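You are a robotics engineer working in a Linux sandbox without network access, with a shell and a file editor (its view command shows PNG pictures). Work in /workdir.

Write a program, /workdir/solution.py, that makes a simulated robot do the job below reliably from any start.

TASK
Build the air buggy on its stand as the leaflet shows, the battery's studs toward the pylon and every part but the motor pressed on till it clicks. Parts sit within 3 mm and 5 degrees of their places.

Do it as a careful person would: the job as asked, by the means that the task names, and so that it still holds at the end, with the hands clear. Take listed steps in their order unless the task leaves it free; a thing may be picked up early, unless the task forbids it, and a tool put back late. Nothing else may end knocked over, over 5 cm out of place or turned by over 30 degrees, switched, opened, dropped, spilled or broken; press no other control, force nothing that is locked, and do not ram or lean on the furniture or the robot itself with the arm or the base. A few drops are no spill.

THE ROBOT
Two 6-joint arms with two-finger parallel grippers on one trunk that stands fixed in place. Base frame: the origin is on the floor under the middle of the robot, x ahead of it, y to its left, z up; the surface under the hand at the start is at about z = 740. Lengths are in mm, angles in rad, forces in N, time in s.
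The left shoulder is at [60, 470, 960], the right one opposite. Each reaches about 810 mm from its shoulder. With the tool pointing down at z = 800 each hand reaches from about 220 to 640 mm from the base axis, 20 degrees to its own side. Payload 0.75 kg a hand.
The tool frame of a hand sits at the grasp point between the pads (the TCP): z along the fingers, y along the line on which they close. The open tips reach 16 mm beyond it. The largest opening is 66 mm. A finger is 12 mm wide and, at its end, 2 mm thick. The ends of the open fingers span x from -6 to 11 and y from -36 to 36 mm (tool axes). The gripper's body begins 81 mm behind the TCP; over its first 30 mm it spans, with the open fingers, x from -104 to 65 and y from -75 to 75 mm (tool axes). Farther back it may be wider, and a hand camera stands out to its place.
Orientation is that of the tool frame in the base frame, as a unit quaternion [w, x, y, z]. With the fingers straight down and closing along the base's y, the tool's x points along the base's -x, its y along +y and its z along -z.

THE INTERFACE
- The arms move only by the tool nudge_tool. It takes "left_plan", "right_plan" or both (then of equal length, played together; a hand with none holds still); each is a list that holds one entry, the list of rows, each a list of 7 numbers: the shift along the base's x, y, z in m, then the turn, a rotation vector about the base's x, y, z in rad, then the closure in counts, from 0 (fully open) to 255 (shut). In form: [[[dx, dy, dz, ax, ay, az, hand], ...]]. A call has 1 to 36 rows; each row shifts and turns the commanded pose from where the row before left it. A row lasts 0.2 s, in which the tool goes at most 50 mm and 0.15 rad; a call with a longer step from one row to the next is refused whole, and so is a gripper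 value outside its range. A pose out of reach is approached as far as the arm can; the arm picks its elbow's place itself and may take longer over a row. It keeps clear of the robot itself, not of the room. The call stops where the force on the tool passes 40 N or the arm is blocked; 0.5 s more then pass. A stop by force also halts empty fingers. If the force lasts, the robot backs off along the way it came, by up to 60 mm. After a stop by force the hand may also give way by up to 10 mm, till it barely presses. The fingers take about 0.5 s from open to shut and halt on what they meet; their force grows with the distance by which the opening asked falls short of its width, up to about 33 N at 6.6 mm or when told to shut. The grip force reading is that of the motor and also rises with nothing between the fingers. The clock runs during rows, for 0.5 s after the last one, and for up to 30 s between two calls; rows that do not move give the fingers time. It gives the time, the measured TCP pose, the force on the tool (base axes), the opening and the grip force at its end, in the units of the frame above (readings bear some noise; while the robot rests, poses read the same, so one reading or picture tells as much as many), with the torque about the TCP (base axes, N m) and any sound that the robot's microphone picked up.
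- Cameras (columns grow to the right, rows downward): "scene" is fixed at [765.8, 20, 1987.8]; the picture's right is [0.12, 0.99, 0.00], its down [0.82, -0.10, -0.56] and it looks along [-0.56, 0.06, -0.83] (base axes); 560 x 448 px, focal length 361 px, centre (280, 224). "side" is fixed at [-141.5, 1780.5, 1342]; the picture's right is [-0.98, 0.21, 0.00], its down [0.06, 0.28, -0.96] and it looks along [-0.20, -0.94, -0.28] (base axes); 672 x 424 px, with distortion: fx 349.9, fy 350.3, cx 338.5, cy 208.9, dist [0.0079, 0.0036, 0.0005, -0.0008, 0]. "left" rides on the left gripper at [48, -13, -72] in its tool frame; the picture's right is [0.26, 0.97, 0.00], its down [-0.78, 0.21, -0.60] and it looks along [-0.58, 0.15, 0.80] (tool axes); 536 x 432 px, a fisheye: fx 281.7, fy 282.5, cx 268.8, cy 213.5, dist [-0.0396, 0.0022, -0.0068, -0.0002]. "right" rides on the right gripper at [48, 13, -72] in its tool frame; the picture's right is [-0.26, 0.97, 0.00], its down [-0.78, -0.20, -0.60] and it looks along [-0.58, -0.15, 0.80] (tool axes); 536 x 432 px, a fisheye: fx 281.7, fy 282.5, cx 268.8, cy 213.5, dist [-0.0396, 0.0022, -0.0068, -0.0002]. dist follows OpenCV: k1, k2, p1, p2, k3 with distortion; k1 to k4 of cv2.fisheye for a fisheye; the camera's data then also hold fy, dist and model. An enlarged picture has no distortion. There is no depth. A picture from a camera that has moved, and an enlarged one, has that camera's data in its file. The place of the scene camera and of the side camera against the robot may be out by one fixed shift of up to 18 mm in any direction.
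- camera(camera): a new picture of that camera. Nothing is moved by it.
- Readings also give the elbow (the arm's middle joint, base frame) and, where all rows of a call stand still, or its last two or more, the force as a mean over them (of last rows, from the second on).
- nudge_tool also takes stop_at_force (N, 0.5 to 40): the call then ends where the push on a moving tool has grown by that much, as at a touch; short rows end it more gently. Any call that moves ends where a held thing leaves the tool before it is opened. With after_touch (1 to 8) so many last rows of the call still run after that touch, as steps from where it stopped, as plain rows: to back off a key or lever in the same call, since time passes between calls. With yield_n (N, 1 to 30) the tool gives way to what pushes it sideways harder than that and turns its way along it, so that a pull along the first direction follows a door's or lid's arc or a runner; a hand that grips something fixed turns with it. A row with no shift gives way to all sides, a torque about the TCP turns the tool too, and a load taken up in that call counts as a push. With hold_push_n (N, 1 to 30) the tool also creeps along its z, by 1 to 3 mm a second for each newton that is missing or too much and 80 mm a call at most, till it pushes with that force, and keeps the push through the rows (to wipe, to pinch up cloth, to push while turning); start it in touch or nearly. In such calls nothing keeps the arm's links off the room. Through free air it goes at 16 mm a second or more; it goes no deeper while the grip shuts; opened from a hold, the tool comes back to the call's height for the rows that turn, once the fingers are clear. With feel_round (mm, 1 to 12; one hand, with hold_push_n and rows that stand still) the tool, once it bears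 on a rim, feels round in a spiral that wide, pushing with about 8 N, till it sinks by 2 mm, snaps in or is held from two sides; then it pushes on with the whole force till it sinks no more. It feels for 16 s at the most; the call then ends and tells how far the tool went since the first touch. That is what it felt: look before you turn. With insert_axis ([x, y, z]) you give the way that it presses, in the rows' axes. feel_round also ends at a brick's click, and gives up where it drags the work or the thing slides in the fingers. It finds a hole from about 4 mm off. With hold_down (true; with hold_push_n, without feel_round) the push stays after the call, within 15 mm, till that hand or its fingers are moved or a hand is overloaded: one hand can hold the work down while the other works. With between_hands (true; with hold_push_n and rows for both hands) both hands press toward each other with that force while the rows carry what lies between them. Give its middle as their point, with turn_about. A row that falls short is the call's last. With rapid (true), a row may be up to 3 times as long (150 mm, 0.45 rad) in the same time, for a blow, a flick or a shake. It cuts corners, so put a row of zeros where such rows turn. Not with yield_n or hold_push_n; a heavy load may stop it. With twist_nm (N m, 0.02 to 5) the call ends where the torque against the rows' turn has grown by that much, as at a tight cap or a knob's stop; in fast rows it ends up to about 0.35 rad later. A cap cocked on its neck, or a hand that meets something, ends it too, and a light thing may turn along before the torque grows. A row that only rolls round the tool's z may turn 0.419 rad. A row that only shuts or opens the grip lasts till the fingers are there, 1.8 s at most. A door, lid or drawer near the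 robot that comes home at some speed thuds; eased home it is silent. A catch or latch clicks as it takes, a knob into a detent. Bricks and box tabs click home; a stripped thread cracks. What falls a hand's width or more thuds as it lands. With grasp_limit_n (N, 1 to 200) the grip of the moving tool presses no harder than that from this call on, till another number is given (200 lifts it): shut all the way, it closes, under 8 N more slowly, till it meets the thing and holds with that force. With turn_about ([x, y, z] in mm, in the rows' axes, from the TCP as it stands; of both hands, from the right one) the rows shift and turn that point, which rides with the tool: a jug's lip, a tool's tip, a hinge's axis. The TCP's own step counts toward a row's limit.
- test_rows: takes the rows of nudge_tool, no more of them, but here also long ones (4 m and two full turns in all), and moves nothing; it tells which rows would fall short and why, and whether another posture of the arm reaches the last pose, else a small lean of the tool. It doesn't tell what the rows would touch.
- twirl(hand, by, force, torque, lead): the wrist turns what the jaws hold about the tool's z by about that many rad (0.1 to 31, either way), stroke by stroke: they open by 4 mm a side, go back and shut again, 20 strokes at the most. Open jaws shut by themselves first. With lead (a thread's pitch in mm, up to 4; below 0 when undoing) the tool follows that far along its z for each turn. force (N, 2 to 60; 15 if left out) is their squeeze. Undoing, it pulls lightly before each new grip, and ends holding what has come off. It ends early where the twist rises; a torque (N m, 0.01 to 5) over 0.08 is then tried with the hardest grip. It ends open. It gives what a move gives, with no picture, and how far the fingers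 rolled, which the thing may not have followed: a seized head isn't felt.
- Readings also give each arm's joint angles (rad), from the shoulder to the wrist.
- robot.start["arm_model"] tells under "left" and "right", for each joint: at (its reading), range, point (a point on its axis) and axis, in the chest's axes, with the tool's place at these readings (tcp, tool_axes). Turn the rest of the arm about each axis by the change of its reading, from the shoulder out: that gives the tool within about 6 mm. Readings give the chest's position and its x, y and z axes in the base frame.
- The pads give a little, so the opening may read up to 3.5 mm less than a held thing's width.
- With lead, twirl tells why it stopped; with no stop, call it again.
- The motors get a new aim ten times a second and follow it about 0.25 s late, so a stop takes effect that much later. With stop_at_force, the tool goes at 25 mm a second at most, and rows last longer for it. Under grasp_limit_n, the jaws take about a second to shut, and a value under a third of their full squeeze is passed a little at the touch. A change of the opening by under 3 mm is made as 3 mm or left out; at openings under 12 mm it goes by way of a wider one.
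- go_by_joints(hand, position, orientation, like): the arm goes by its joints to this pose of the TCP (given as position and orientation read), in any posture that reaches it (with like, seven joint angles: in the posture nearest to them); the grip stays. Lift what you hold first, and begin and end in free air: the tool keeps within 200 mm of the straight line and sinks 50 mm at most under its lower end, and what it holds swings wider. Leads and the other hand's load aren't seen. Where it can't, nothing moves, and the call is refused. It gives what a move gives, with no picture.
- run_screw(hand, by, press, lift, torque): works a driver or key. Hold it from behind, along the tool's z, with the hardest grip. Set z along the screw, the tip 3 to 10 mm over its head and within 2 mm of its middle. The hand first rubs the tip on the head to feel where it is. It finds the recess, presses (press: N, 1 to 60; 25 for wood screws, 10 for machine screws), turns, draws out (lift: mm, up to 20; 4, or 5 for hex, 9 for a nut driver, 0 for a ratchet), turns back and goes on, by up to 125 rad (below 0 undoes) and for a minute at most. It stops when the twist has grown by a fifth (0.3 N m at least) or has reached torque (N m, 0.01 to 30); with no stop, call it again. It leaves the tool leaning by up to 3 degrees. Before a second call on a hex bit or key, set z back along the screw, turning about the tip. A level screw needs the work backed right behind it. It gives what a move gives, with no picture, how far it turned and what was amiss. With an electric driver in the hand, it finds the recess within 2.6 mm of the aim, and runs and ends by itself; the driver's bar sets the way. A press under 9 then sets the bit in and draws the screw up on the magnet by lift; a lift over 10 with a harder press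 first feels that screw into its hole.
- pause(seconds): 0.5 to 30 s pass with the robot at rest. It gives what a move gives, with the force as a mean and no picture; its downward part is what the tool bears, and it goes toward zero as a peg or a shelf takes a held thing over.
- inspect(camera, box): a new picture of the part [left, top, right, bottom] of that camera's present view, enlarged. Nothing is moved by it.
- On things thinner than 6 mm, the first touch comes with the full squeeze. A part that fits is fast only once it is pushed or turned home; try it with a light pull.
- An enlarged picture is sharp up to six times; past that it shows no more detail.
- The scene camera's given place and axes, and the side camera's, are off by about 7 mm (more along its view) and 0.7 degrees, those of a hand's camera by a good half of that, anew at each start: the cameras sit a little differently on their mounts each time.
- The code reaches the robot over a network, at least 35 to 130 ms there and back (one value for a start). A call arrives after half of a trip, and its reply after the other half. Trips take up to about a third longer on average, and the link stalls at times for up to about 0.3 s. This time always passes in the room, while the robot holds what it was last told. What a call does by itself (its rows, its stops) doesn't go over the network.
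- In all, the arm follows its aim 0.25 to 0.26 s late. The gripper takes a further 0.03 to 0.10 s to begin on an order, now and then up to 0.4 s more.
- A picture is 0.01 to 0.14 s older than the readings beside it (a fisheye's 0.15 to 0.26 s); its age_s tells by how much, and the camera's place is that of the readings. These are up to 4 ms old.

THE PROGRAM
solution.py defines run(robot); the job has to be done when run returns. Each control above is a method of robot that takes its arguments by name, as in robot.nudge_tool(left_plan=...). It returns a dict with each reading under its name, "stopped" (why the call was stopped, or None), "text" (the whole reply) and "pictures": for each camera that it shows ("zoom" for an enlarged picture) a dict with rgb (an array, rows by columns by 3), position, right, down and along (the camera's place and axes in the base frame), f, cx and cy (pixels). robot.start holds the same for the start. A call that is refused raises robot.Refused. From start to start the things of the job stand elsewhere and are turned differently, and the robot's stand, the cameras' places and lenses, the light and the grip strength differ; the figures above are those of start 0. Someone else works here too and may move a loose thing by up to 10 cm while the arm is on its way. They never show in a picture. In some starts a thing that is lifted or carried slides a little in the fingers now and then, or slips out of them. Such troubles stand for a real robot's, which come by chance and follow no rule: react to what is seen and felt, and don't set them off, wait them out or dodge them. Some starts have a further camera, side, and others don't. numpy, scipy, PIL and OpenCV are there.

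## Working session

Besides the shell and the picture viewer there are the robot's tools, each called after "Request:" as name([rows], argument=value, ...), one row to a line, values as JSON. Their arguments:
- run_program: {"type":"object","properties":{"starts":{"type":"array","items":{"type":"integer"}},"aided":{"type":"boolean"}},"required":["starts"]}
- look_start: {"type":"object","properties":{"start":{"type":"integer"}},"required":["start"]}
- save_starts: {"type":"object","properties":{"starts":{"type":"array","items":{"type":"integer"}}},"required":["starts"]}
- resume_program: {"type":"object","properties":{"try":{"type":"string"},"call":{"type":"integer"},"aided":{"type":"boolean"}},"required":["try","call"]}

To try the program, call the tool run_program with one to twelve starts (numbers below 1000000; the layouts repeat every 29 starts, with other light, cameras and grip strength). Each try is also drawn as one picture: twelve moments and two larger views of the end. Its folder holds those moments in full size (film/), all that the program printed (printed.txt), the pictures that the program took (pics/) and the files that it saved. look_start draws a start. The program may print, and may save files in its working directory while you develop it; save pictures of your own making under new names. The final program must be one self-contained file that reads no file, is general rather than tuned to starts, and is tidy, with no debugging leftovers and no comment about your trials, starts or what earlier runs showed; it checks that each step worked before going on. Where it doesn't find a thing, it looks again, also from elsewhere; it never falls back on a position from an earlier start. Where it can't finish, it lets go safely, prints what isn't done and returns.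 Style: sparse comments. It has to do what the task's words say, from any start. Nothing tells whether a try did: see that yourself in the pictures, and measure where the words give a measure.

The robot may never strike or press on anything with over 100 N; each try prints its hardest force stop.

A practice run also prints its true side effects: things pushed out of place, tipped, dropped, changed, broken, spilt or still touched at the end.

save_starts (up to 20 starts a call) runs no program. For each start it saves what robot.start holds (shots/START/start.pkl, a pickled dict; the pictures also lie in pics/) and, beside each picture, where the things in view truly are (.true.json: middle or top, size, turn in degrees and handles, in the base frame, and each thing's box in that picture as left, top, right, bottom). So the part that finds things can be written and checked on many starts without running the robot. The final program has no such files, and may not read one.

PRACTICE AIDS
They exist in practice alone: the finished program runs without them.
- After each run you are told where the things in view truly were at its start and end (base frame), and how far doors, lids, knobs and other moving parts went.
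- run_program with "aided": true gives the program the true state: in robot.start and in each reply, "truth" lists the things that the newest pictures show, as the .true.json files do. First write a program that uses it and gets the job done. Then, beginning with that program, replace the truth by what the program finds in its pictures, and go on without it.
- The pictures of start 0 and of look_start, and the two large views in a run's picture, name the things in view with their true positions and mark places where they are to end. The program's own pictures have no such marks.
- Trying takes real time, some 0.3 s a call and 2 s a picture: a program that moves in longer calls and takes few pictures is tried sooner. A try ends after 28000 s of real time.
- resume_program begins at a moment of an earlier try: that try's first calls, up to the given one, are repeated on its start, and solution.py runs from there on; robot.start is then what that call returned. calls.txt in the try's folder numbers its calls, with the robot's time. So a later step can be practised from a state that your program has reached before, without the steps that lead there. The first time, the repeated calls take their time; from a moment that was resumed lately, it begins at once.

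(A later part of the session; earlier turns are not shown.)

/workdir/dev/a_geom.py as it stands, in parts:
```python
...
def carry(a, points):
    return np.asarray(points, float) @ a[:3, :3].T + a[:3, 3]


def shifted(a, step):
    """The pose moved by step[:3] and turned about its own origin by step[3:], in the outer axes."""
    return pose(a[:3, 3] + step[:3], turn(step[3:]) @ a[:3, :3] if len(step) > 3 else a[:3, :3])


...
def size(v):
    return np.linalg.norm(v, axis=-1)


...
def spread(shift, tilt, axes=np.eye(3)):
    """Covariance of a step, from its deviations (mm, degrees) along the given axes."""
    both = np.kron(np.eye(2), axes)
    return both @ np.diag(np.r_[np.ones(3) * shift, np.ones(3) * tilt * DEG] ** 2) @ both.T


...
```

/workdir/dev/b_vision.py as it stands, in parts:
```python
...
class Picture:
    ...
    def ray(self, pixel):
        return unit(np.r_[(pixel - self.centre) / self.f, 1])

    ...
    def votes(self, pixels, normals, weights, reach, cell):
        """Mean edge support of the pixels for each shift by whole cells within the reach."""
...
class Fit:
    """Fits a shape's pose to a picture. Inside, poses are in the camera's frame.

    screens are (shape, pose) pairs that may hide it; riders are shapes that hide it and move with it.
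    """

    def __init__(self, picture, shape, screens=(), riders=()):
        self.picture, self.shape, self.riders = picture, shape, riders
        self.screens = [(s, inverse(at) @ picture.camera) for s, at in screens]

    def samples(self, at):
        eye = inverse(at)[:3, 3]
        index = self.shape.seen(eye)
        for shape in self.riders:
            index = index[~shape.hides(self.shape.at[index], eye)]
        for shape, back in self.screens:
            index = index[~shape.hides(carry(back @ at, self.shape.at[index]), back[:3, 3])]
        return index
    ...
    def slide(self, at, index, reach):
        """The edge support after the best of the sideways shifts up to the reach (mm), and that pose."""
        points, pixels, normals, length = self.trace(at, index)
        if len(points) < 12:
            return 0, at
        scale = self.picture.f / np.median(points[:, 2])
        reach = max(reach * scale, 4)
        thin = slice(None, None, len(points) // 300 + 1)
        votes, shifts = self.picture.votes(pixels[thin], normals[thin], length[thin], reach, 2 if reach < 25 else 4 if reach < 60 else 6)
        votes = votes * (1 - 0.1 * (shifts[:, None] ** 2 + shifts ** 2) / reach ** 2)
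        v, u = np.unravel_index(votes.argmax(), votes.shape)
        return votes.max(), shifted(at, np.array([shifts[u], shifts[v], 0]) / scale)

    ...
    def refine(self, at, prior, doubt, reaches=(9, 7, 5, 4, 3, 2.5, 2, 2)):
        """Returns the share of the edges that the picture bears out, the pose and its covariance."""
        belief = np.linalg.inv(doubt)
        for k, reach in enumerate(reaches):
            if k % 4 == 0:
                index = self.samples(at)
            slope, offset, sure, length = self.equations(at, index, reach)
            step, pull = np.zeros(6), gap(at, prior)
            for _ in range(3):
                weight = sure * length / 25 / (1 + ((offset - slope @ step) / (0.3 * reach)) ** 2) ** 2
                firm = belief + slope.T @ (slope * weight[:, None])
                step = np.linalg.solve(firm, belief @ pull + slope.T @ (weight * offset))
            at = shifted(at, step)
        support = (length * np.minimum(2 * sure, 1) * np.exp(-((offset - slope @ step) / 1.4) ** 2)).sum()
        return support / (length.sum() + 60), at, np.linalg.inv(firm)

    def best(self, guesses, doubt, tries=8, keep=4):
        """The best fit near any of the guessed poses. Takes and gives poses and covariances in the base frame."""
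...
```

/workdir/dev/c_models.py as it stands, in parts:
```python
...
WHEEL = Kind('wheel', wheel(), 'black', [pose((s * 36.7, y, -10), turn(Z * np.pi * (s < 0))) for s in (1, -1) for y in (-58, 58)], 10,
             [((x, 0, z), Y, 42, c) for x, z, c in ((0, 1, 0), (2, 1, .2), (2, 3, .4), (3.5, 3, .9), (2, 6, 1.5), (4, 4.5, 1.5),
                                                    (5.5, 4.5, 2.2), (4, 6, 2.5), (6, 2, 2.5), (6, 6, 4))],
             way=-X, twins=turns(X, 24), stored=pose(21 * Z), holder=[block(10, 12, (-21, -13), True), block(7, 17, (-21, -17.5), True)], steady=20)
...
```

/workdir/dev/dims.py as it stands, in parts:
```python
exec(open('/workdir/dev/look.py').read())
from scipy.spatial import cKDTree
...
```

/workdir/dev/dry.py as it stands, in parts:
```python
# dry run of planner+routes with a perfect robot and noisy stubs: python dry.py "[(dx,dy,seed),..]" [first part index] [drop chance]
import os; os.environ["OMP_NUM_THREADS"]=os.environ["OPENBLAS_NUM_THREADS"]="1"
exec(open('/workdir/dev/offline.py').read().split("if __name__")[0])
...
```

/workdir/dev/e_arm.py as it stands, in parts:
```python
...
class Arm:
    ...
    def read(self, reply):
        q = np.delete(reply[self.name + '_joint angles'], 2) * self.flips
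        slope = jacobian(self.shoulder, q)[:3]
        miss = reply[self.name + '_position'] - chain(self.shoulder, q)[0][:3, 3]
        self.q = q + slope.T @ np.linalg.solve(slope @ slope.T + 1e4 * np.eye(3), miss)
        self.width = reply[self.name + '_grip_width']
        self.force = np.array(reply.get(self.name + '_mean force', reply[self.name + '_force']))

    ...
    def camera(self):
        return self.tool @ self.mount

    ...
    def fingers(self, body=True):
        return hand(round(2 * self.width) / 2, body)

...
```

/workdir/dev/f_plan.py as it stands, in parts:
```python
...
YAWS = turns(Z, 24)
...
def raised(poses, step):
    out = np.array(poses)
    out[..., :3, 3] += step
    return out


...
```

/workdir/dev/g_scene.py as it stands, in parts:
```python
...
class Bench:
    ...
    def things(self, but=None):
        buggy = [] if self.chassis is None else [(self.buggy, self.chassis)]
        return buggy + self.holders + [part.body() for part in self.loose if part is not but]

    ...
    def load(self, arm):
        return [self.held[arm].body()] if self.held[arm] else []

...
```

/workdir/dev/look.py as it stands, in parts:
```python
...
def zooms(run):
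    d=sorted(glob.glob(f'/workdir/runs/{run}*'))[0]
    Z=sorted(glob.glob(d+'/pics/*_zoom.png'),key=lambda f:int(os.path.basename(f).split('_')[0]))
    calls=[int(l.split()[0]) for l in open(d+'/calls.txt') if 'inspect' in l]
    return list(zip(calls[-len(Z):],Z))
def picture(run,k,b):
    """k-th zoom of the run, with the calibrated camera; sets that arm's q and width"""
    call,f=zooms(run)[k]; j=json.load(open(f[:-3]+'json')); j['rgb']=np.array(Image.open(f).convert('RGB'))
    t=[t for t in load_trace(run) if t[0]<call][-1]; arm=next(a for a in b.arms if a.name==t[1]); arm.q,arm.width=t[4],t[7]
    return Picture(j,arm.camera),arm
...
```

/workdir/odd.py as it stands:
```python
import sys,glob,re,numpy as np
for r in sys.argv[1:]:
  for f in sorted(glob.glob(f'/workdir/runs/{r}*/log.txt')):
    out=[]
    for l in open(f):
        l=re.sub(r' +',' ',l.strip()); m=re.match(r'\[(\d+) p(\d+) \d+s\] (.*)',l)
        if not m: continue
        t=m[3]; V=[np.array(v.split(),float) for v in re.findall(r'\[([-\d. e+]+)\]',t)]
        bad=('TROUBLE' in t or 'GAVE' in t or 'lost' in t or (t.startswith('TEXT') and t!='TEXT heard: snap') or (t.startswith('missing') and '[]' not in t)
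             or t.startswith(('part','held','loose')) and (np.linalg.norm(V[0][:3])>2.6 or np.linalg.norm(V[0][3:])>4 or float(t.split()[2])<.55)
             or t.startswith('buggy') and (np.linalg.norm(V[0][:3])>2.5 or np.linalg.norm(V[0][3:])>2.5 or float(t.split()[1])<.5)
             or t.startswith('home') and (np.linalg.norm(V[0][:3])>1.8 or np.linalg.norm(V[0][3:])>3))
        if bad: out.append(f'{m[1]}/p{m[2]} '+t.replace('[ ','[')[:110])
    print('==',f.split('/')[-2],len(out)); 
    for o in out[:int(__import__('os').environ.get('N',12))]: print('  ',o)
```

```bash
cd /workdir; ./lg 031_start7 'hub|plan' 130 | awk '{c=substr($1,2)+0} c>=296 && c<=412' | grep -v ' in ' ; ./lg 031_start3 'hub|plan' 130 | awk '{c=substr($1,2)+0} c>=668 && c<=690';  ./lg 031_start10 'hub|plan' 130 | awk '{c=substr($1,2)+0} c>=715 && c<=735'
```

```text
[297 p58 360s] buggy 0.68 [0.56 0.33 0.18 -0.1 0.01 -0.76]
[299 p59 362s] part wheel 0.65 [0.04 0.03 -0. 0.02 0.06 -0.38]
[299 p59 362s] home [0.38 0.05 0.12 0.08 -0.57 0.39]
[305 p59 372s] CHECKPOINT 305 wheel
[305 p59 385s] chain [('left', (51.0), np.int64(42), ([389., -33., 789.]))] 766
[312 p60 394s] part wheel 0.76 [0.62 0.27 -0.5 -0.08 -0.03 0.09]
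[312 p60 394s] height -0.78
[323 p60 398s] shut 40.80 42 [0.03 0.17 0.32 -0.02 0.01 -0.09]
[327 p61 402s] part wheel 0.77 [-0.49 -0.54 0.96 -0.15 0.93 0.47]
[327 p61 404s] chain [('left', (52.0), (41.8), ([389., -33., 789.]))] 4
[331 p62 412s] buggy 0.54 [0.33 0.21 -0.01 0.01 0. -0.45]
[333 p63 413s] part wheel 0.76 [0.06 0.01 -0.05 0.05 0.11 0.03]
[343 p63 428s] steady right 30.00 [-2.33 -0.74 -0.61 -0.44 0.21 0.19] [-3.1 -2.6 22.3]
[345 p64 430s] buggy 0.52 [1.05 0.15 -0.08 -0.02 0.04 -0.18]
[347 p65 433s] part wheel 0.70 [-0.02 0.03 -0.06 0.02 0.84 0.39]
[357 p65 442s] bear 4 1.65 [-0.02 -1.39 0.52] [0.23 0.07 -0.33] [-3.2 0.7 2.2]
[358 p65 444s] bear 7 0.63 [-0.01 -1.02 0.6] [0.07 0.11 0.01] [-10.2 4.4 4.4]
[359 p65 445s] bear 10 0.13 [-0.01 -0.8 0.73] [0.34 -0.1 -0.18] [-13.2 4.7 3.7]
[360 p65 447s] bear 13 -0.90 [0. 0.27 0.67] [0.55 -0.07 -0.45] [-13.1 -2.8 5.7]
[361 p65 448s] TEXT heard: snap
[361 p65 448s] bear 16 -1.82 [0. 0.45 0.25] [0.74 -0.18 -0.7] [-18.8 6.2 3.1]
[362 p65 450s] seated 1 -1.10 [0. 0.26 0.6] [0.25 0.41 -0.26] [0.9 -5.8 1.9]
[364 p66 452s] buggy 0.41 [0.07 0.38 0.09 0.66 -0.11 0.35]
[364 p66 452s] TROUBLE the buggy is not where it was
[367 p66 457s] TEXT heard: pop
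[370 p66 461s] chain [('left', (54.0), (41.8), ([390., -34., 789.]))] 4
[375 p67 468s] buggy 0.60 [-0.12 2.17 -0.12 0.14 -0.26 -0.67]
[377 p68 471s] part wheel 0.71 [0.61 -0.05 -0.04 -0.16 1.05 -0.74]
[387 p68 485s] steady right 30.00 [-1.79 -1.12 -0.38 -0.41 0.19 0.37] [-6.8 -6.9 25.]
[389 p69 487s] buggy 0.58 [0.55 2.22 -0.09 -0.02 -0.16 -0.79]
[391 p70 490s] part wheel 0.70 [-0.01 -0.04 -0.02 -0.12 0.48 -0.51]
[403 p70 502s] bear 4 0.18 [0.01 0.61 -0.13] [0.3 0.12 -0.47] [-6.1 6.8 1.]
[404 p70 503s] bear 7 -0.86 [0.03 1.44 0.24] [0.28 -0.12 -0.4] [-10.5 4.6 1.4]
[405 p70 504s] bear 10 -1.13 [0.03 1.42 0.42] [0.48 -0.09 -0.53] [-13.9 3.8 3.9]
[406 p70 505s] TEXT heard: snap
[406 p70 505s] bear 13 -2.44 [0.02 1.26 0.35] [0.65 -0.08 -0.86] [-19.9 6.9 4.8]
[407 p70 507s] seated 1 -1.97 [0.03 1.57 0.46] [0.59 0.18 -0.85] [0.5 -4.7 0.]
[409 p71 509s] buggy 0.47 [-0.88 2.49 0.04 -0.08 -0.15 -0.26]
[411 p72 512s] part wheel 0.68 [-0.25 0.01 0.03 0.03 0.46 0.75]
[411 p72 512s] home [2.23 -1.67 -0.44 -0.45 0.28 1.01]
[673 p111 783s] part pylon 0.90 [-0.42 0.23 0.04 0.11 0.24 0.06]
[673 p111 783s] height -0.23
[679 p111 786s] shut 24.80 25.80 [-0.02 -0.59 0.4 -0.02 0.28 0.01]
[683 p112 790s] part pylon 0.88 [-0.13 0.06 0.31 0.26 -0.02 0.38]
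[683 p112 790s] chain [('right', (50.0), (25.8), ([482., 87., 797.]))] 2
[686 p113 796s] buggy 0.78 [1.01 0.32 0.45 -0.07 -0.37 -0.9]
[688 p114 797s] part pylon 0.86 [0.28 -1.07 -4.47 -1.4 -0.32 -0.33]
[688 p114 798s] chain [('right', (49.0), (25.8), ([483., 87., 798.]))] 2
[715 p115 855s] part pylon 0.80 [-0.35 -0.21 0.79 -0.34 0.06 -0.1]
[715 p115 855s] height -0.00
[723 p115 858s] shut 24.90 25.80 [-0.68 -0.19 -0.29 0.04 -0.16 -0.13]
[727 p116 861s] part pylon 0.68 [0.35 -0.54 0.56 -0.04 0.53 -0.49]
[727 p116 861s] chain [('right', (30.0), (25.9), ([431., 38., 798.]))] 2
[730 p117 864s] buggy 0.81 [-0.26 0.06 0.45 0.04 0.06 -0.6]
[732 p118 865s] part pylon 0.72 [0.32 -0.31 -3.41 -0.29 -0.32 0.72]
[732 p118 865s] chain [('right', (30.0), (25.6), ([431., 39., 798.]))] 2
[735 p119 868s] buggy 0.80 [-0.15 -0.08 0.33 0.01 0.02 -0.61]
```

```bash
cd /workdir
python - <<'E'
import json,glob
for f in glob.glob('/workdir/**/*.true.json',recursive=True):
    j=json.load(open(f))
    L=j if isinstance(j,list) else next(v for v in j.values() if isinstance(v,list))
    b=[t for t in L if 'board' in str(t.get('name',''))]
    if b: print(f,b[0],[t for t in L if 'chassis' in t['name']]); print({t['name'] for t in L}); break
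E
./ed <<'E'
sub('b_vision.py',
('''    screens are (shape, pose) pairs that may hide it; riders are shapes that hide it and move with it.
    """

    def __init__(self, picture, shape, screens=(), riders=()):
        self.picture, self.shape, self.riders = picture, shape, riders
''','''    screens are (shape, pose) pairs that may hide it; riders are shapes that hide it and move with it.
    A pose in which less than `least` mm of edges show scores lower for it.
    """

    def __init__(self, picture, shape, screens=(), riders=(), least=0):
        self.picture, self.shape, self.riders, self.least = picture, shape, riders, least
'''),
('''        return votes.max(), shifted(''','''        return votes.max() * length.sum() / max(length.sum(), self.least * scale), shifted('''),
('''        return support / (length.sum() + 60), at,''','''        return support / (max(length.sum(), self.least * self.picture.f / size(at[:3, 3])) + 60), at,'''))
E
cat > /tmp/t6.py <<'E'
import os; os.environ["OMP_NUM_THREADS"]=os.environ["OPENBLAS_NUM_THREADS"]="1"
exec(open('/workdir/dev/look.py').read())
def note(*a): pass
b=load('031_start17:229'); run='031_start17'; ZZ=[c for c,_ in zooms(run)]
b.loose=[]; b.holders=[]
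for c in (130,132,134,152,227,171,173,140):
    p,arm=picture(run,ZZ.index(c),b); eye=p.camera[:3,3]; ray=p.camera[:3,:3]@p.ray(p.limit/2); spot=eye+ray*(b.floor+15-eye[2])/ray[2]
    kind=WHEEL; out=[]
    for least in (0,5,6):
      for tries,keep in ((1,6),(3,10)):
        t=time.time()
        guesses = [raised(yaw @ kind.stored, np.r_[0, 0, b.floor]) for yaw in YAWS]
        middles = np.array([carry(g, kind.shape.middle) for g in guesses])
        guesses = raised(guesses, eye + (spot - eye) * (middles[:, 2:] - eye[2]) / (spot[2] - eye[2]) - middles)
        s,at,_=Fit(p,kind.shape,b.things()+[(arm.fingers(False),arm.tool)],[kind.holder],least*kind.shape.radius).best(guesses, spread((6, 6, 1.5), (1.5, 1.5, 6)), tries, keep)
        out.append(f'{s:.2f}({time.time()-t:.1f})')
    print(c,*out,(at[:3,3]-guesses[0][:3,3]).round(1))
E
python /tmp/t6.py
```

```text
/workdir/shots/3/pics/000_side.true.json {'name': 'air buggy board', 'centre': [475.0, 25.0, 768.0], 'size': [600.0, 290.0, 56.0], 'yaw': -90.0, 'tilt': 0, 'foot_top_z': [740.0, 796.0], 'box': [57, 186, 181, 235]} [{'name': 'buggy chassis', 'centre': [480.0, 18.0, 795.0], 'size': [183.0, 56.0, 28.0], 'yaw': -90.0, 'tilt': 0, 'foot_top_z': [781.0, 809.0], 'box': [113, 190, 144, 206]}]
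{'motor clamp', 'motor pylon', 'buggy wheel', 'buggy cab', 'buggy motor', 'purple block battery', 'buggy bumper', 'buggy chassis', 'buggy switch', 'buggy propeller', 'air buggy board', 'roof beacon'}
1586 lines
130 0.82(0.2) 0.82(0.2) 0.82(0.1) 0.82(0.2) 0.82(0.1) 0.82(0.2) [ 3.7 -1.8  0.5]
132 0.76(0.2) 0.76(0.2) 0.76(0.1) 0.76(0.2) 0.75(0.1) 0.75(0.2) [ 1.  -1.4  0.4]
134 0.76(0.2) 0.76(0.2) 0.76(0.1) 0.76(0.2) 0.76(0.1) 0.76(0.2) [ 1.2 -1.2  0.2]
152 0.39(0.2) 0.47(0.2) 0.39(0.1) 0.47(0.2) 0.39(0.1) 0.47(0.2) [ 5.2 -1.3  0.4]
227 0.34(0.2) 0.34(0.2) 0.34(0.1) 0.34(0.2) 0.33(0.1) 0.33(0.2) [ 1.1 -1.8 -0.2]
171 0.31(0.2) 0.38(0.2) 0.31(0.1) 0.25(0.2) 0.28(0.1) 0.21(0.2) [3.2 2.7 0.3]
173 0.09(0.2) 0.09(0.2) 0.06(0.1) 0.06(0.2) 0.05(0.1) 0.24(0.2) [ 9.4 -2.4  0.4]
140 0.20(0.2) 0.20(0.2) 0.19(0.1) 0.20(0.2) 0.17(0.1) 0.17(0.2) [ 7.3 11.8  0.4]
```

```bash
cd /workdir; ls; ls dev; wc -l dev/*.py
```

```text
dev
ed
lg
mont.py
odd.py
pics
raw.py
runs
sheet.py
shots
show.py
solution.py
start0
stats.py
tab.py
a_geom.py
b_vision.py
build.py
c_models.py
d_kin.py
dims.py
dry.py
e_arm.py
f_plan.py
g_scene.py
h_job.py
lib.py
look.py
offline.py
old
plot.py
sub.py
tr.py
x_jam.txt
x_keys.txt
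x_prop.txt
x_ramp.txt
x_see.txt
z_debug.py
  221 dev/a_geom.py
  146 dev/b_vision.py
   12 dev/build.py
  159 dev/c_models.py
   42 dev/d_kin.py
   32 dev/dims.py
   63 dev/dry.py
  178 dev/e_arm.py
  208 dev/f_plan.py
  250 dev/g_scene.py
  319 dev/h_job.py
   26 dev/lib.py
   32 dev/look.py
   26 dev/offline.py
   10 dev/plot.py
    8 dev/sub.py
   14 dev/tr.py
   63 dev/z_debug.py
 1809 total
```

```bash
cd /workdir/dev; cat a_geom.py b_vision.py
```

```text
"""Builds the air buggy with two soft arms, guided by edge models fitted to the hand cameras' pictures.

Lengths are in mm, angles in rad, forces in N. Poses are 4x4 matrices. Every part is modelled as it
sits on the finished buggy: x across it, y toward the pylon, z up.
"""
import functools
import itertools

import cv2
import numpy as np
from scipy.spatial import ConvexHull
from scipy.spatial.transform import Rotation

X, Y, Z = np.eye(3)
DEG = np.pi / 180


class Trouble(Exception):
    pass


# ---------------------------------------------------------------- poses

def turn(vector):
    return cv2.Rodrigues(np.asarray(vector, float))[0]


def turn_of(matrix):
    return Rotation.from_matrix(matrix).as_rotvec()


def pose(place=(0, 0, 0), rotation=np.eye(3)):
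    out = np.eye(4)
    out[:3, :3], out[:3, 3] = rotation, place
    return out


def spin(vector):
    return pose(rotation=turn(vector))


def inverse(a):
    return pose(-a[:3, :3].T @ a[:3, 3], a[:3, :3].T)


def carry(a, points):
    return np.asarray(points, float) @ a[:3, :3].T + a[:3, 3]


def shifted(a, step):
    """The pose moved by step[:3] and turned about its own origin by step[3:], in the outer axes."""
    return pose(a[:3, 3] + step[:3], turn(step[3:]) @ a[:3, :3] if len(step) > 3 else a[:3, :3])


def gap(a, b):
    """The step that takes pose a to pose b."""
    return np.r_[b[:3, 3] - a[:3, 3], turn_of(b[:3, :3] @ a[:3, :3].T)]


def size(v):
    return np.linalg.norm(v, axis=-1)


def unit(v):
    return v / (size(v)[..., None] + 1e-12)


def skew(v):
    return np.cross(np.eye(3), v)


def lever(frame, point):
    """What a step of the frame, in its own axes, does to a pose that rides on it at the point."""
    axes = frame[:3, :3]
    return np.block([[axes, skew(frame[:3, 3] - point) @ axes], [0 * axes, axes]])


def spread(shift, tilt, axes=np.eye(3)):
    """Covariance of a step, from its deviations (mm, degrees) along the given axes."""
    both = np.kron(np.eye(2), axes)
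    return both @ np.diag(np.r_[np.ones(3) * shift, np.ones(3) * tilt * DEG] ** 2) @ both.T


# ---------------------------------------------------------------- shapes

class Solid:
    """A convex piece of a shape. A plain one only hides or blocks; a dull one shows no edges but its outline."""

    def __init__(self, points, plain=False, dull=False):
        hull = ConvexHull(np.asarray(points, float))
        self.points, self.plain, self.dull = hull.points[hull.vertices], plain, dull
        self.planes = np.unique(hull.equations.round(5), axis=0)
        self.low, self.high, self.volume = self.points.min(0), self.points.max(0), hull.volume
        self.middle = (self.low + self.high) / 2
        self.radius = size(self.points - self.middle).max()
        normals = hull.equations[:, :3]
        self.edges = [(*hull.points[np.delete(hull.simplices[i], k)], normals[i], normals[j])
                      for i, near in enumerate(hull.neighbors) for k, j in enumerate(near)
                      if i < j and normals[i] @ normals[j] < 0.9999]

    def distance(self, points):
        return (points @ self.planes[:, :3].T + self.planes[:, 3]).max(1)

    def blocks(self, points, eye):
        """Which of the sight lines from the points to the eye pass through the piece."""
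        rays, out = eye - points, np.zeros(len(points), bool)
        along = np.clip(((self.middle - points) * rays).sum(1) / (rays * rays).sum(1), 0, 1)
        near = size(points + along[:, None] * rays - self.middle) < self.radius
        if near.any():
            slope = rays[near] @ self.planes[:, :3].T + 1e-9
            cut = -(points[near] @ self.planes[:, :3].T + self.planes[:, 3] + 0.04) / slope
            out[near] = np.where(slope < 0, cut, 0).max(1).clip(0) < np.where(slope > 0, cut, 1).min(1).clip(None, 1)
        return out


def corners(xs, ys, zs):
    return list(itertools.product(*[(-v, v) if np.isscalar(v) else v for v in (xs, ys, zs)]))


def block(xs, ys, zs, plain=False):
    return Solid(corners(xs, ys, zs), plain)


def bevelled(x, y, low, high, bevel):
    return Solid(corners(x, y, (low, high - bevel)) + corners(x - bevel, y - bevel, [high]))


def ring(radius, height, at=(0, 0), axis=2, sides=32):
    angle = np.arange(sides) * 2 * np.pi / sides
    points = np.c_[at[0] + radius * np.cos(angle), at[1] + radius * np.sin(angle)]
    return np.insert(points, axis, height, axis=1)


def lathe(profile, at=(0, 0), axis=2, sides=32, **looks):
    return Solid(np.vstack([ring(r, h, at, axis, sides) for r, h in profile]), **looks)


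def walls(axis, outer, thick, half, low, high, chamfer, middle=0):
    """Two facing walls across the x or y axis, with their inner top edges chamfered."""
    inner = outer - thick
    section = [(outer, low), (outer, high), (inner + chamfer, high), (inner, high - chamfer), (inner, low)]
    return [Solid(np.array([(s * a, b, z) if axis == 0 else (b, s * a, z) for a, z in section for b in (-half, half)]) + middle * Y)
            for s in (-1, 1)]


def frame(x, y, thick, *heights):
    return walls(0, x, thick, y, *heights) + walls(1, y, thick, x, *heights)


class Shape:
    """Convex solids and closed outlines drawn on them, with points sampled along all their edges."""

    def __init__(self, solids, outlines=(), pitch=0.8):
        self.solids, self.outlines = solids, outlines
        self.points = np.vstack([s.points for s in solids])
        self.low, self.high = self.points.min(0), self.points.max(0)
        self.middle, self.radius = (self.low + self.high) / 2, size(self.high - self.low) / 2
        edges = [(*e, -1 if s.dull else 0.88) for s in solids if not s.plain for e in s.edges]
        for line, normal in outlines:
            line = np.asarray(line, float)
            edges += [(a, b, normal, normal, 2) for a, b in zip(line, np.roll(line, -1, 0))]
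        rows = []
        for a, b, n1, n2, sharp in edges:
            n = max(1, round(size(b - a) / pitch))
            rows += [np.r_[a + (b - a) * (i + 0.5) / n, (b - a) / n, n1, n2, sharp] for i in range(n)]
        rows = np.reshape(rows, (-1, 13))
        rows = rows[(rows[:, 12] > 1) | ~self.seam(rows)]
        self.at, self.run, self.left, self.right = (rows[:, i:i + 3] for i in (0, 3, 6, 9))
        self.crease = (self.left * self.right).sum(1) < rows[:, 12]
        skin = np.vstack([np.linspace(a, b, int(size(b - a) / max(2, size(b - a) / 12)) + 2) for s in solids for a, b, *_ in s.edges])
        self.skin = skin[np.unique((skin / 1.5).round(), axis=0, return_index=True)[1]]

    def distance(self, points):
        return np.min([s.distance(points) for s in self.solids], axis=0)

    def nearest(self, points, limit):
        """The least distance of the points from the shape, or the limit."""
        points = points[((points > self.low - limit) & (points < self.high + limit)).all(1)]
        for solid in self.solids if len(points) else ():
            near = points[((points > solid.low - limit) & (points < solid.high + limit)).all(1)]
            limit = min(limit, solid.distance(near).min()) if len(near) else limit
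        return limit

    def seam(self, rows):
        """Edge samples that are buried, or where the face goes on in a neighbouring solid."""
        at, run = rows[:, :3], unit(rows[:, 3:6])
        out = self.distance(at) < -0.02
        for mine, other in ((rows[:, 6:9], rows[:, 9:12]), (rows[:, 9:12], rows[:, 6:9])):
            onward = np.cross(run, mine)
            beyond = at + 0.1 * onward * np.sign((onward * other).sum(1))[:, None]
            out |= ((self.distance(beyond - 0.01 * mine) < 0) & (self.distance(beyond + 0.01 * mine) > 0)
                    & (self.distance(at + 0.03 * unit(mine + other)) > 0))
        return out

    def hides(self, points, eye):
        out = np.zeros(len(points), bool)
        for solid in self.solids:
            out[~out] = solid.blocks(points[~out], eye)
        return out

    def seen(self, eye):
        """The edge samples that show from the eye, as creases or as the outline."""
        a, b = ((eye - self.at) * self.left).sum(1) > 0, ((eye - self.at) * self.right).sum(1) > 0
        index = np.flatnonzero(np.where(self.crease, a | b, a != b))
        return index[~self.hides(self.at[index], eye)]


def clearance(first, second, limit):
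    """The least distance between two lists of (shape, pose), or the limit."""
    for (a, at), (b, bt) in itertools.product(first, second):
        if size(carry(at, a.middle) - carry(bt, b.middle)) < a.radius + b.radius + limit:
            between = inverse(at) @ bt
            limit = min(a.nearest(carry(between, b.skin), limit), b.nearest(carry(inverse(between), a.skin), limit))
        if limit <= 0:
            break
    return limit


def joined(bodies):
    return Shape([Solid(carry(at, s.points), s.plain, s.dull) for shape, at in bodies for s in shape.solids],
                 [(carry(at, line), at[:3, :3] @ normal) for shape, at in bodies for line, normal in shape.outlines])


# ---------------------------------------------------------------- pictures

class Picture:
    """An enlarged, undistorted picture with its edge strength by direction."""

    def __init__(self, data, camera=np.eye(4)):
        self.camera = camera
        self.rgb, self.f, self.centre = data['rgb'], data['f'], np.array([data['cx'], data['cy']]) - 0.5
        self.limit = np.array(self.rgb.shape[1::-1])
        self.smooth = cv2.GaussianBlur(self.rgb.astype(np.float32), (0, 0), 0.9)
        gx, gy = (cv2.Sobel(self.smooth, -1, *order, scale=1 / 8) for order in ((1, 0), (0, 1)))
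        self.tensor = np.dstack([(gx * gx).sum(2), (gx * gy).sum(2), (gy * gy).sum(2)])
        light = cv2.GaussianBlur(self.smooth.mean(2), (0, 0), 3)
        self.floor = 0.9 + 0.016 * light + 0.8 * np.sqrt(np.median(self.tensor[..., 0] + self.tensor[..., 2]))
        self.maps = {}

    def project(self, points):
        return self.f * points[:, :2] / np.maximum(points[:, 2:], 1) + self.centre

    def ray(self, pixel):
        return unit(np.r_[(pixel - self.centre) / self.f, 1])

    def inside(self, pixels, border=4):
        return ((pixels > border) & (pixels < self.limit - 1 - border)).all(-1)

    @staticmethod
    def strength(tensor, nx, ny, floor):
        across = tensor[..., 0] * nx * nx + 2 * tensor[..., 1] * nx * ny + tensor[..., 2] * ny * ny
        along = tensor[..., 0] + tensor[..., 2] - across
        clean = np.maximum(np.sqrt(np.abs(across)) - 1.5 * np.sqrt(np.abs(along)), 0) / floor
        return np.sqrt(np.abs(across)), clean ** 2 / (1 + clean ** 2)

    def edges_near(self, pixels, normals, reach):
        """For each pixel the offset along its normal to the likeliest edge, and how sure that edge is."""
        steps = np.arange(-np.ceil(reach) - 1, np.ceil(reach) + 1.1, 0.5)
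        grid = (pixels[:, None] + steps[:, None] * normals[:, None]).astype(np.float32)
        tensor, floor = (cv2.remap(m, grid, None, cv2.INTER_LINEAR, borderMode=cv2.BORDER_REPLICATE)
                         for m in (self.tensor, self.floor))
        raw, sure = self.strength(tensor, normals[:, :1], normals[:, 1:], floor)
        before, here, after = raw[:, :-4], raw[:, 2:-2], raw[:, 4:]
        peak = (here >= raw[:, 1:-3]) & (here > raw[:, 3:-1]) & (here > before) & (here > after)
        best = (peak * sure[:, 2:-2] * np.exp(-(steps[2:-2] / reach) ** 2 * 1.5)).argmax(1)
        pick = np.arange(len(pixels)), best
        fine = 0.5 * (after[pick] - before[pick]) / np.maximum(2 * here[pick] - before[pick] - after[pick], 1e-6)
        return steps[2:-2][best] + np.clip(fine, -0.6, 0.6), (peak * sure[:, 2:-2])[pick]

    def votes(self, pixels, normals, weights, reach, cell):
        """Mean edge support of the pixels for each shift by whole cells within the reach."""
        if cell not in self.maps:
            angles = np.arange(12) * np.pi / 12
            maps = [self.strength(self.tensor, np.float32(np.cos(a)), np.float32(np.sin(a)), self.floor)[1] for a in angles]
            self.maps[cell] = np.stack([cv2.GaussianBlur(cv2.dilate(m, np.ones((cell | 1, cell | 1))), (0, 0), 0.5 * cell)
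                                        [::cell, ::cell] for m in maps])
        n = int(np.ceil(reach / cell))
        windows = np.lib.stride_tricks.sliding_window_view(
            np.pad(self.maps[cell], ((0, 0), (n, n + 1), (n, n + 1))), (2 * n + 1, 2 * n + 1), axis=(1, 2))
        way = np.round(np.arctan2(normals[:, 1], normals[:, 0]) * 12 / np.pi).astype(int) % 12
        u, v = np.round(pixels / cell).astype(int).T
        return np.tensordot(weights / weights.sum(), windows[way, v, u], 1), np.arange(-n, n + 1) * cell


class Fit:
    """Fits a shape's pose to a picture. Inside, poses are in the camera's frame.

    screens are (shape, pose) pairs that may hide it; riders are shapes that hide it and move with it.
    A pose in which less than `least` mm of edges show scores lower for it.
    """

    def __init__(self, picture, shape, screens=(), riders=(), least=0):
        self.picture, self.shape, self.riders, self.least = picture, shape, riders, least
        self.screens = [(s, inverse(at) @ picture.camera) for s, at in screens]

    def samples(self, at):
        eye = inverse(at)[:3, 3]
        index = self.shape.seen(eye)
        for shape in self.riders:
            index = index[~shape.hides(self.shape.at[index], eye)]
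        for shape, back in self.screens:
            index = index[~shape.hides(carry(back @ at, self.shape.at[index]), back[:3, 3])]
        return index

    def trace(self, at, index):
        points = carry(at, self.shape.at[index])
        pixels = self.picture.project(points)
        run = self.picture.project(points + self.shape.run[index] @ at[:3, :3].T) - pixels
        keep = self.picture.inside(pixels) & (points[:, 2] > 15)
        return points[keep], pixels[keep], unit(run[keep, ::-1] * [1, -1]), size(run[keep])

    def slide(self, at, index, reach):
        """The edge support after the best of the sideways shifts up to the reach (mm), and that pose."""
        points, pixels, normals, length = self.trace(at, index)
        if len(points) < 12:
            return 0, at
        scale = self.picture.f / np.median(points[:, 2])
        reach = max(reach * scale, 4)
        thin = slice(None, None, len(points) // 300 + 1)
        votes, shifts = self.picture.votes(pixels[thin], normals[thin], length[thin], reach, 2 if reach < 25 else 4 if reach < 60 else 6)
        votes = votes * (1 - 0.1 * (shifts[:, None] ** 2 + shifts ** 2) / reach ** 2)
        v, u = np.unravel_index(votes.argmax(), votes.shape)
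        return votes.max() * length.sum() / max(length.sum(), self.least * scale), shifted(at, np.array([shifts[u], shifts[v], 0]) / scale)

    def equations(self, at, index, reach):
        points, pixels, normals, length = self.trace(at, index)
        if not len(points):
            return np.zeros((0, 6)), length, length, length
        offset, sure = self.picture.edges_near(pixels, normals, reach)
        slope = np.c_[normals, -(normals * points[:, :2]).sum(1) / points[:, 2]] * (self.picture.f / points[:, 2:])
        return np.c_[slope, np.cross(points - at[:3, 3], slope)], offset, sure, length

    def refine(self, at, prior, doubt, reaches=(9, 7, 5, 4, 3, 2.5, 2, 2)):
        """Returns the share of the edges that the picture bears out, the pose and its covariance."""
        belief = np.linalg.inv(doubt)
        for k, reach in enumerate(reaches):
            if k % 4 == 0:
                index = self.samples(at)
            slope, offset, sure, length = self.equations(at, index, reach)
            step, pull = np.zeros(6), gap(at, prior)
            for _ in range(3):
                weight = sure * length / 25 / (1 + ((offset - slope @ step) / (0.3 * reach)) ** 2) ** 2
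                firm = belief + slope.T @ (slope * weight[:, None])
                step = np.linalg.solve(firm, belief @ pull + slope.T @ (weight * offset))
            at = shifted(at, step)
        support = (length * np.minimum(2 * sure, 1) * np.exp(-((offset - slope @ step) / 1.4) ** 2)).sum()
        return support / (max(length.sum(), self.least * self.picture.f / size(at[:3, 3])) + 60), at, np.linalg.inv(firm)

    def best(self, guesses, doubt, tries=8, keep=4):
        """The best fit near any of the guessed poses. Takes and gives poses and covariances in the base frame."""
        camera = self.picture.camera
        axes = np.kron(np.eye(2), camera[:3, :3])
        doubt = axes.T @ doubt @ axes
        reach = 2.5 * np.sqrt(np.diag(doubt)[:2].max())
        draws = np.random.default_rng(0).normal(size=(tries, 6)) @ np.linalg.cholesky(doubt).T
        draws[0], starts = 0, []
        for prior in inverse(camera) @ np.reshape(guesses, (-1, 4, 4)):
            index, ray = self.samples(prior), unit(prior[:3, 3])
            starts += [(*self.slide(shifted(prior, np.r_[ray * (ray @ d[:3]), d[3:]]), index, reach), prior) for d in draws]
        fits = []
        for _, at, prior in sorted(starts, key=lambda s: -s[0])[:keep]:
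            score, at, covariance = self.refine(at, prior, doubt)
            fits.append((score - 0.002 * gap(prior, at) @ np.linalg.solve(doubt, gap(prior, at)), at, prior))
        _, at, prior = max(fits, key=lambda f: f[0])
        score, at, covariance = self.refine(at, prior, doubt, (5, 3, 2, 2))
        shown(self, at, score)  #dev
        return score, camera @ at, axes @ covariance @ axes.T
```

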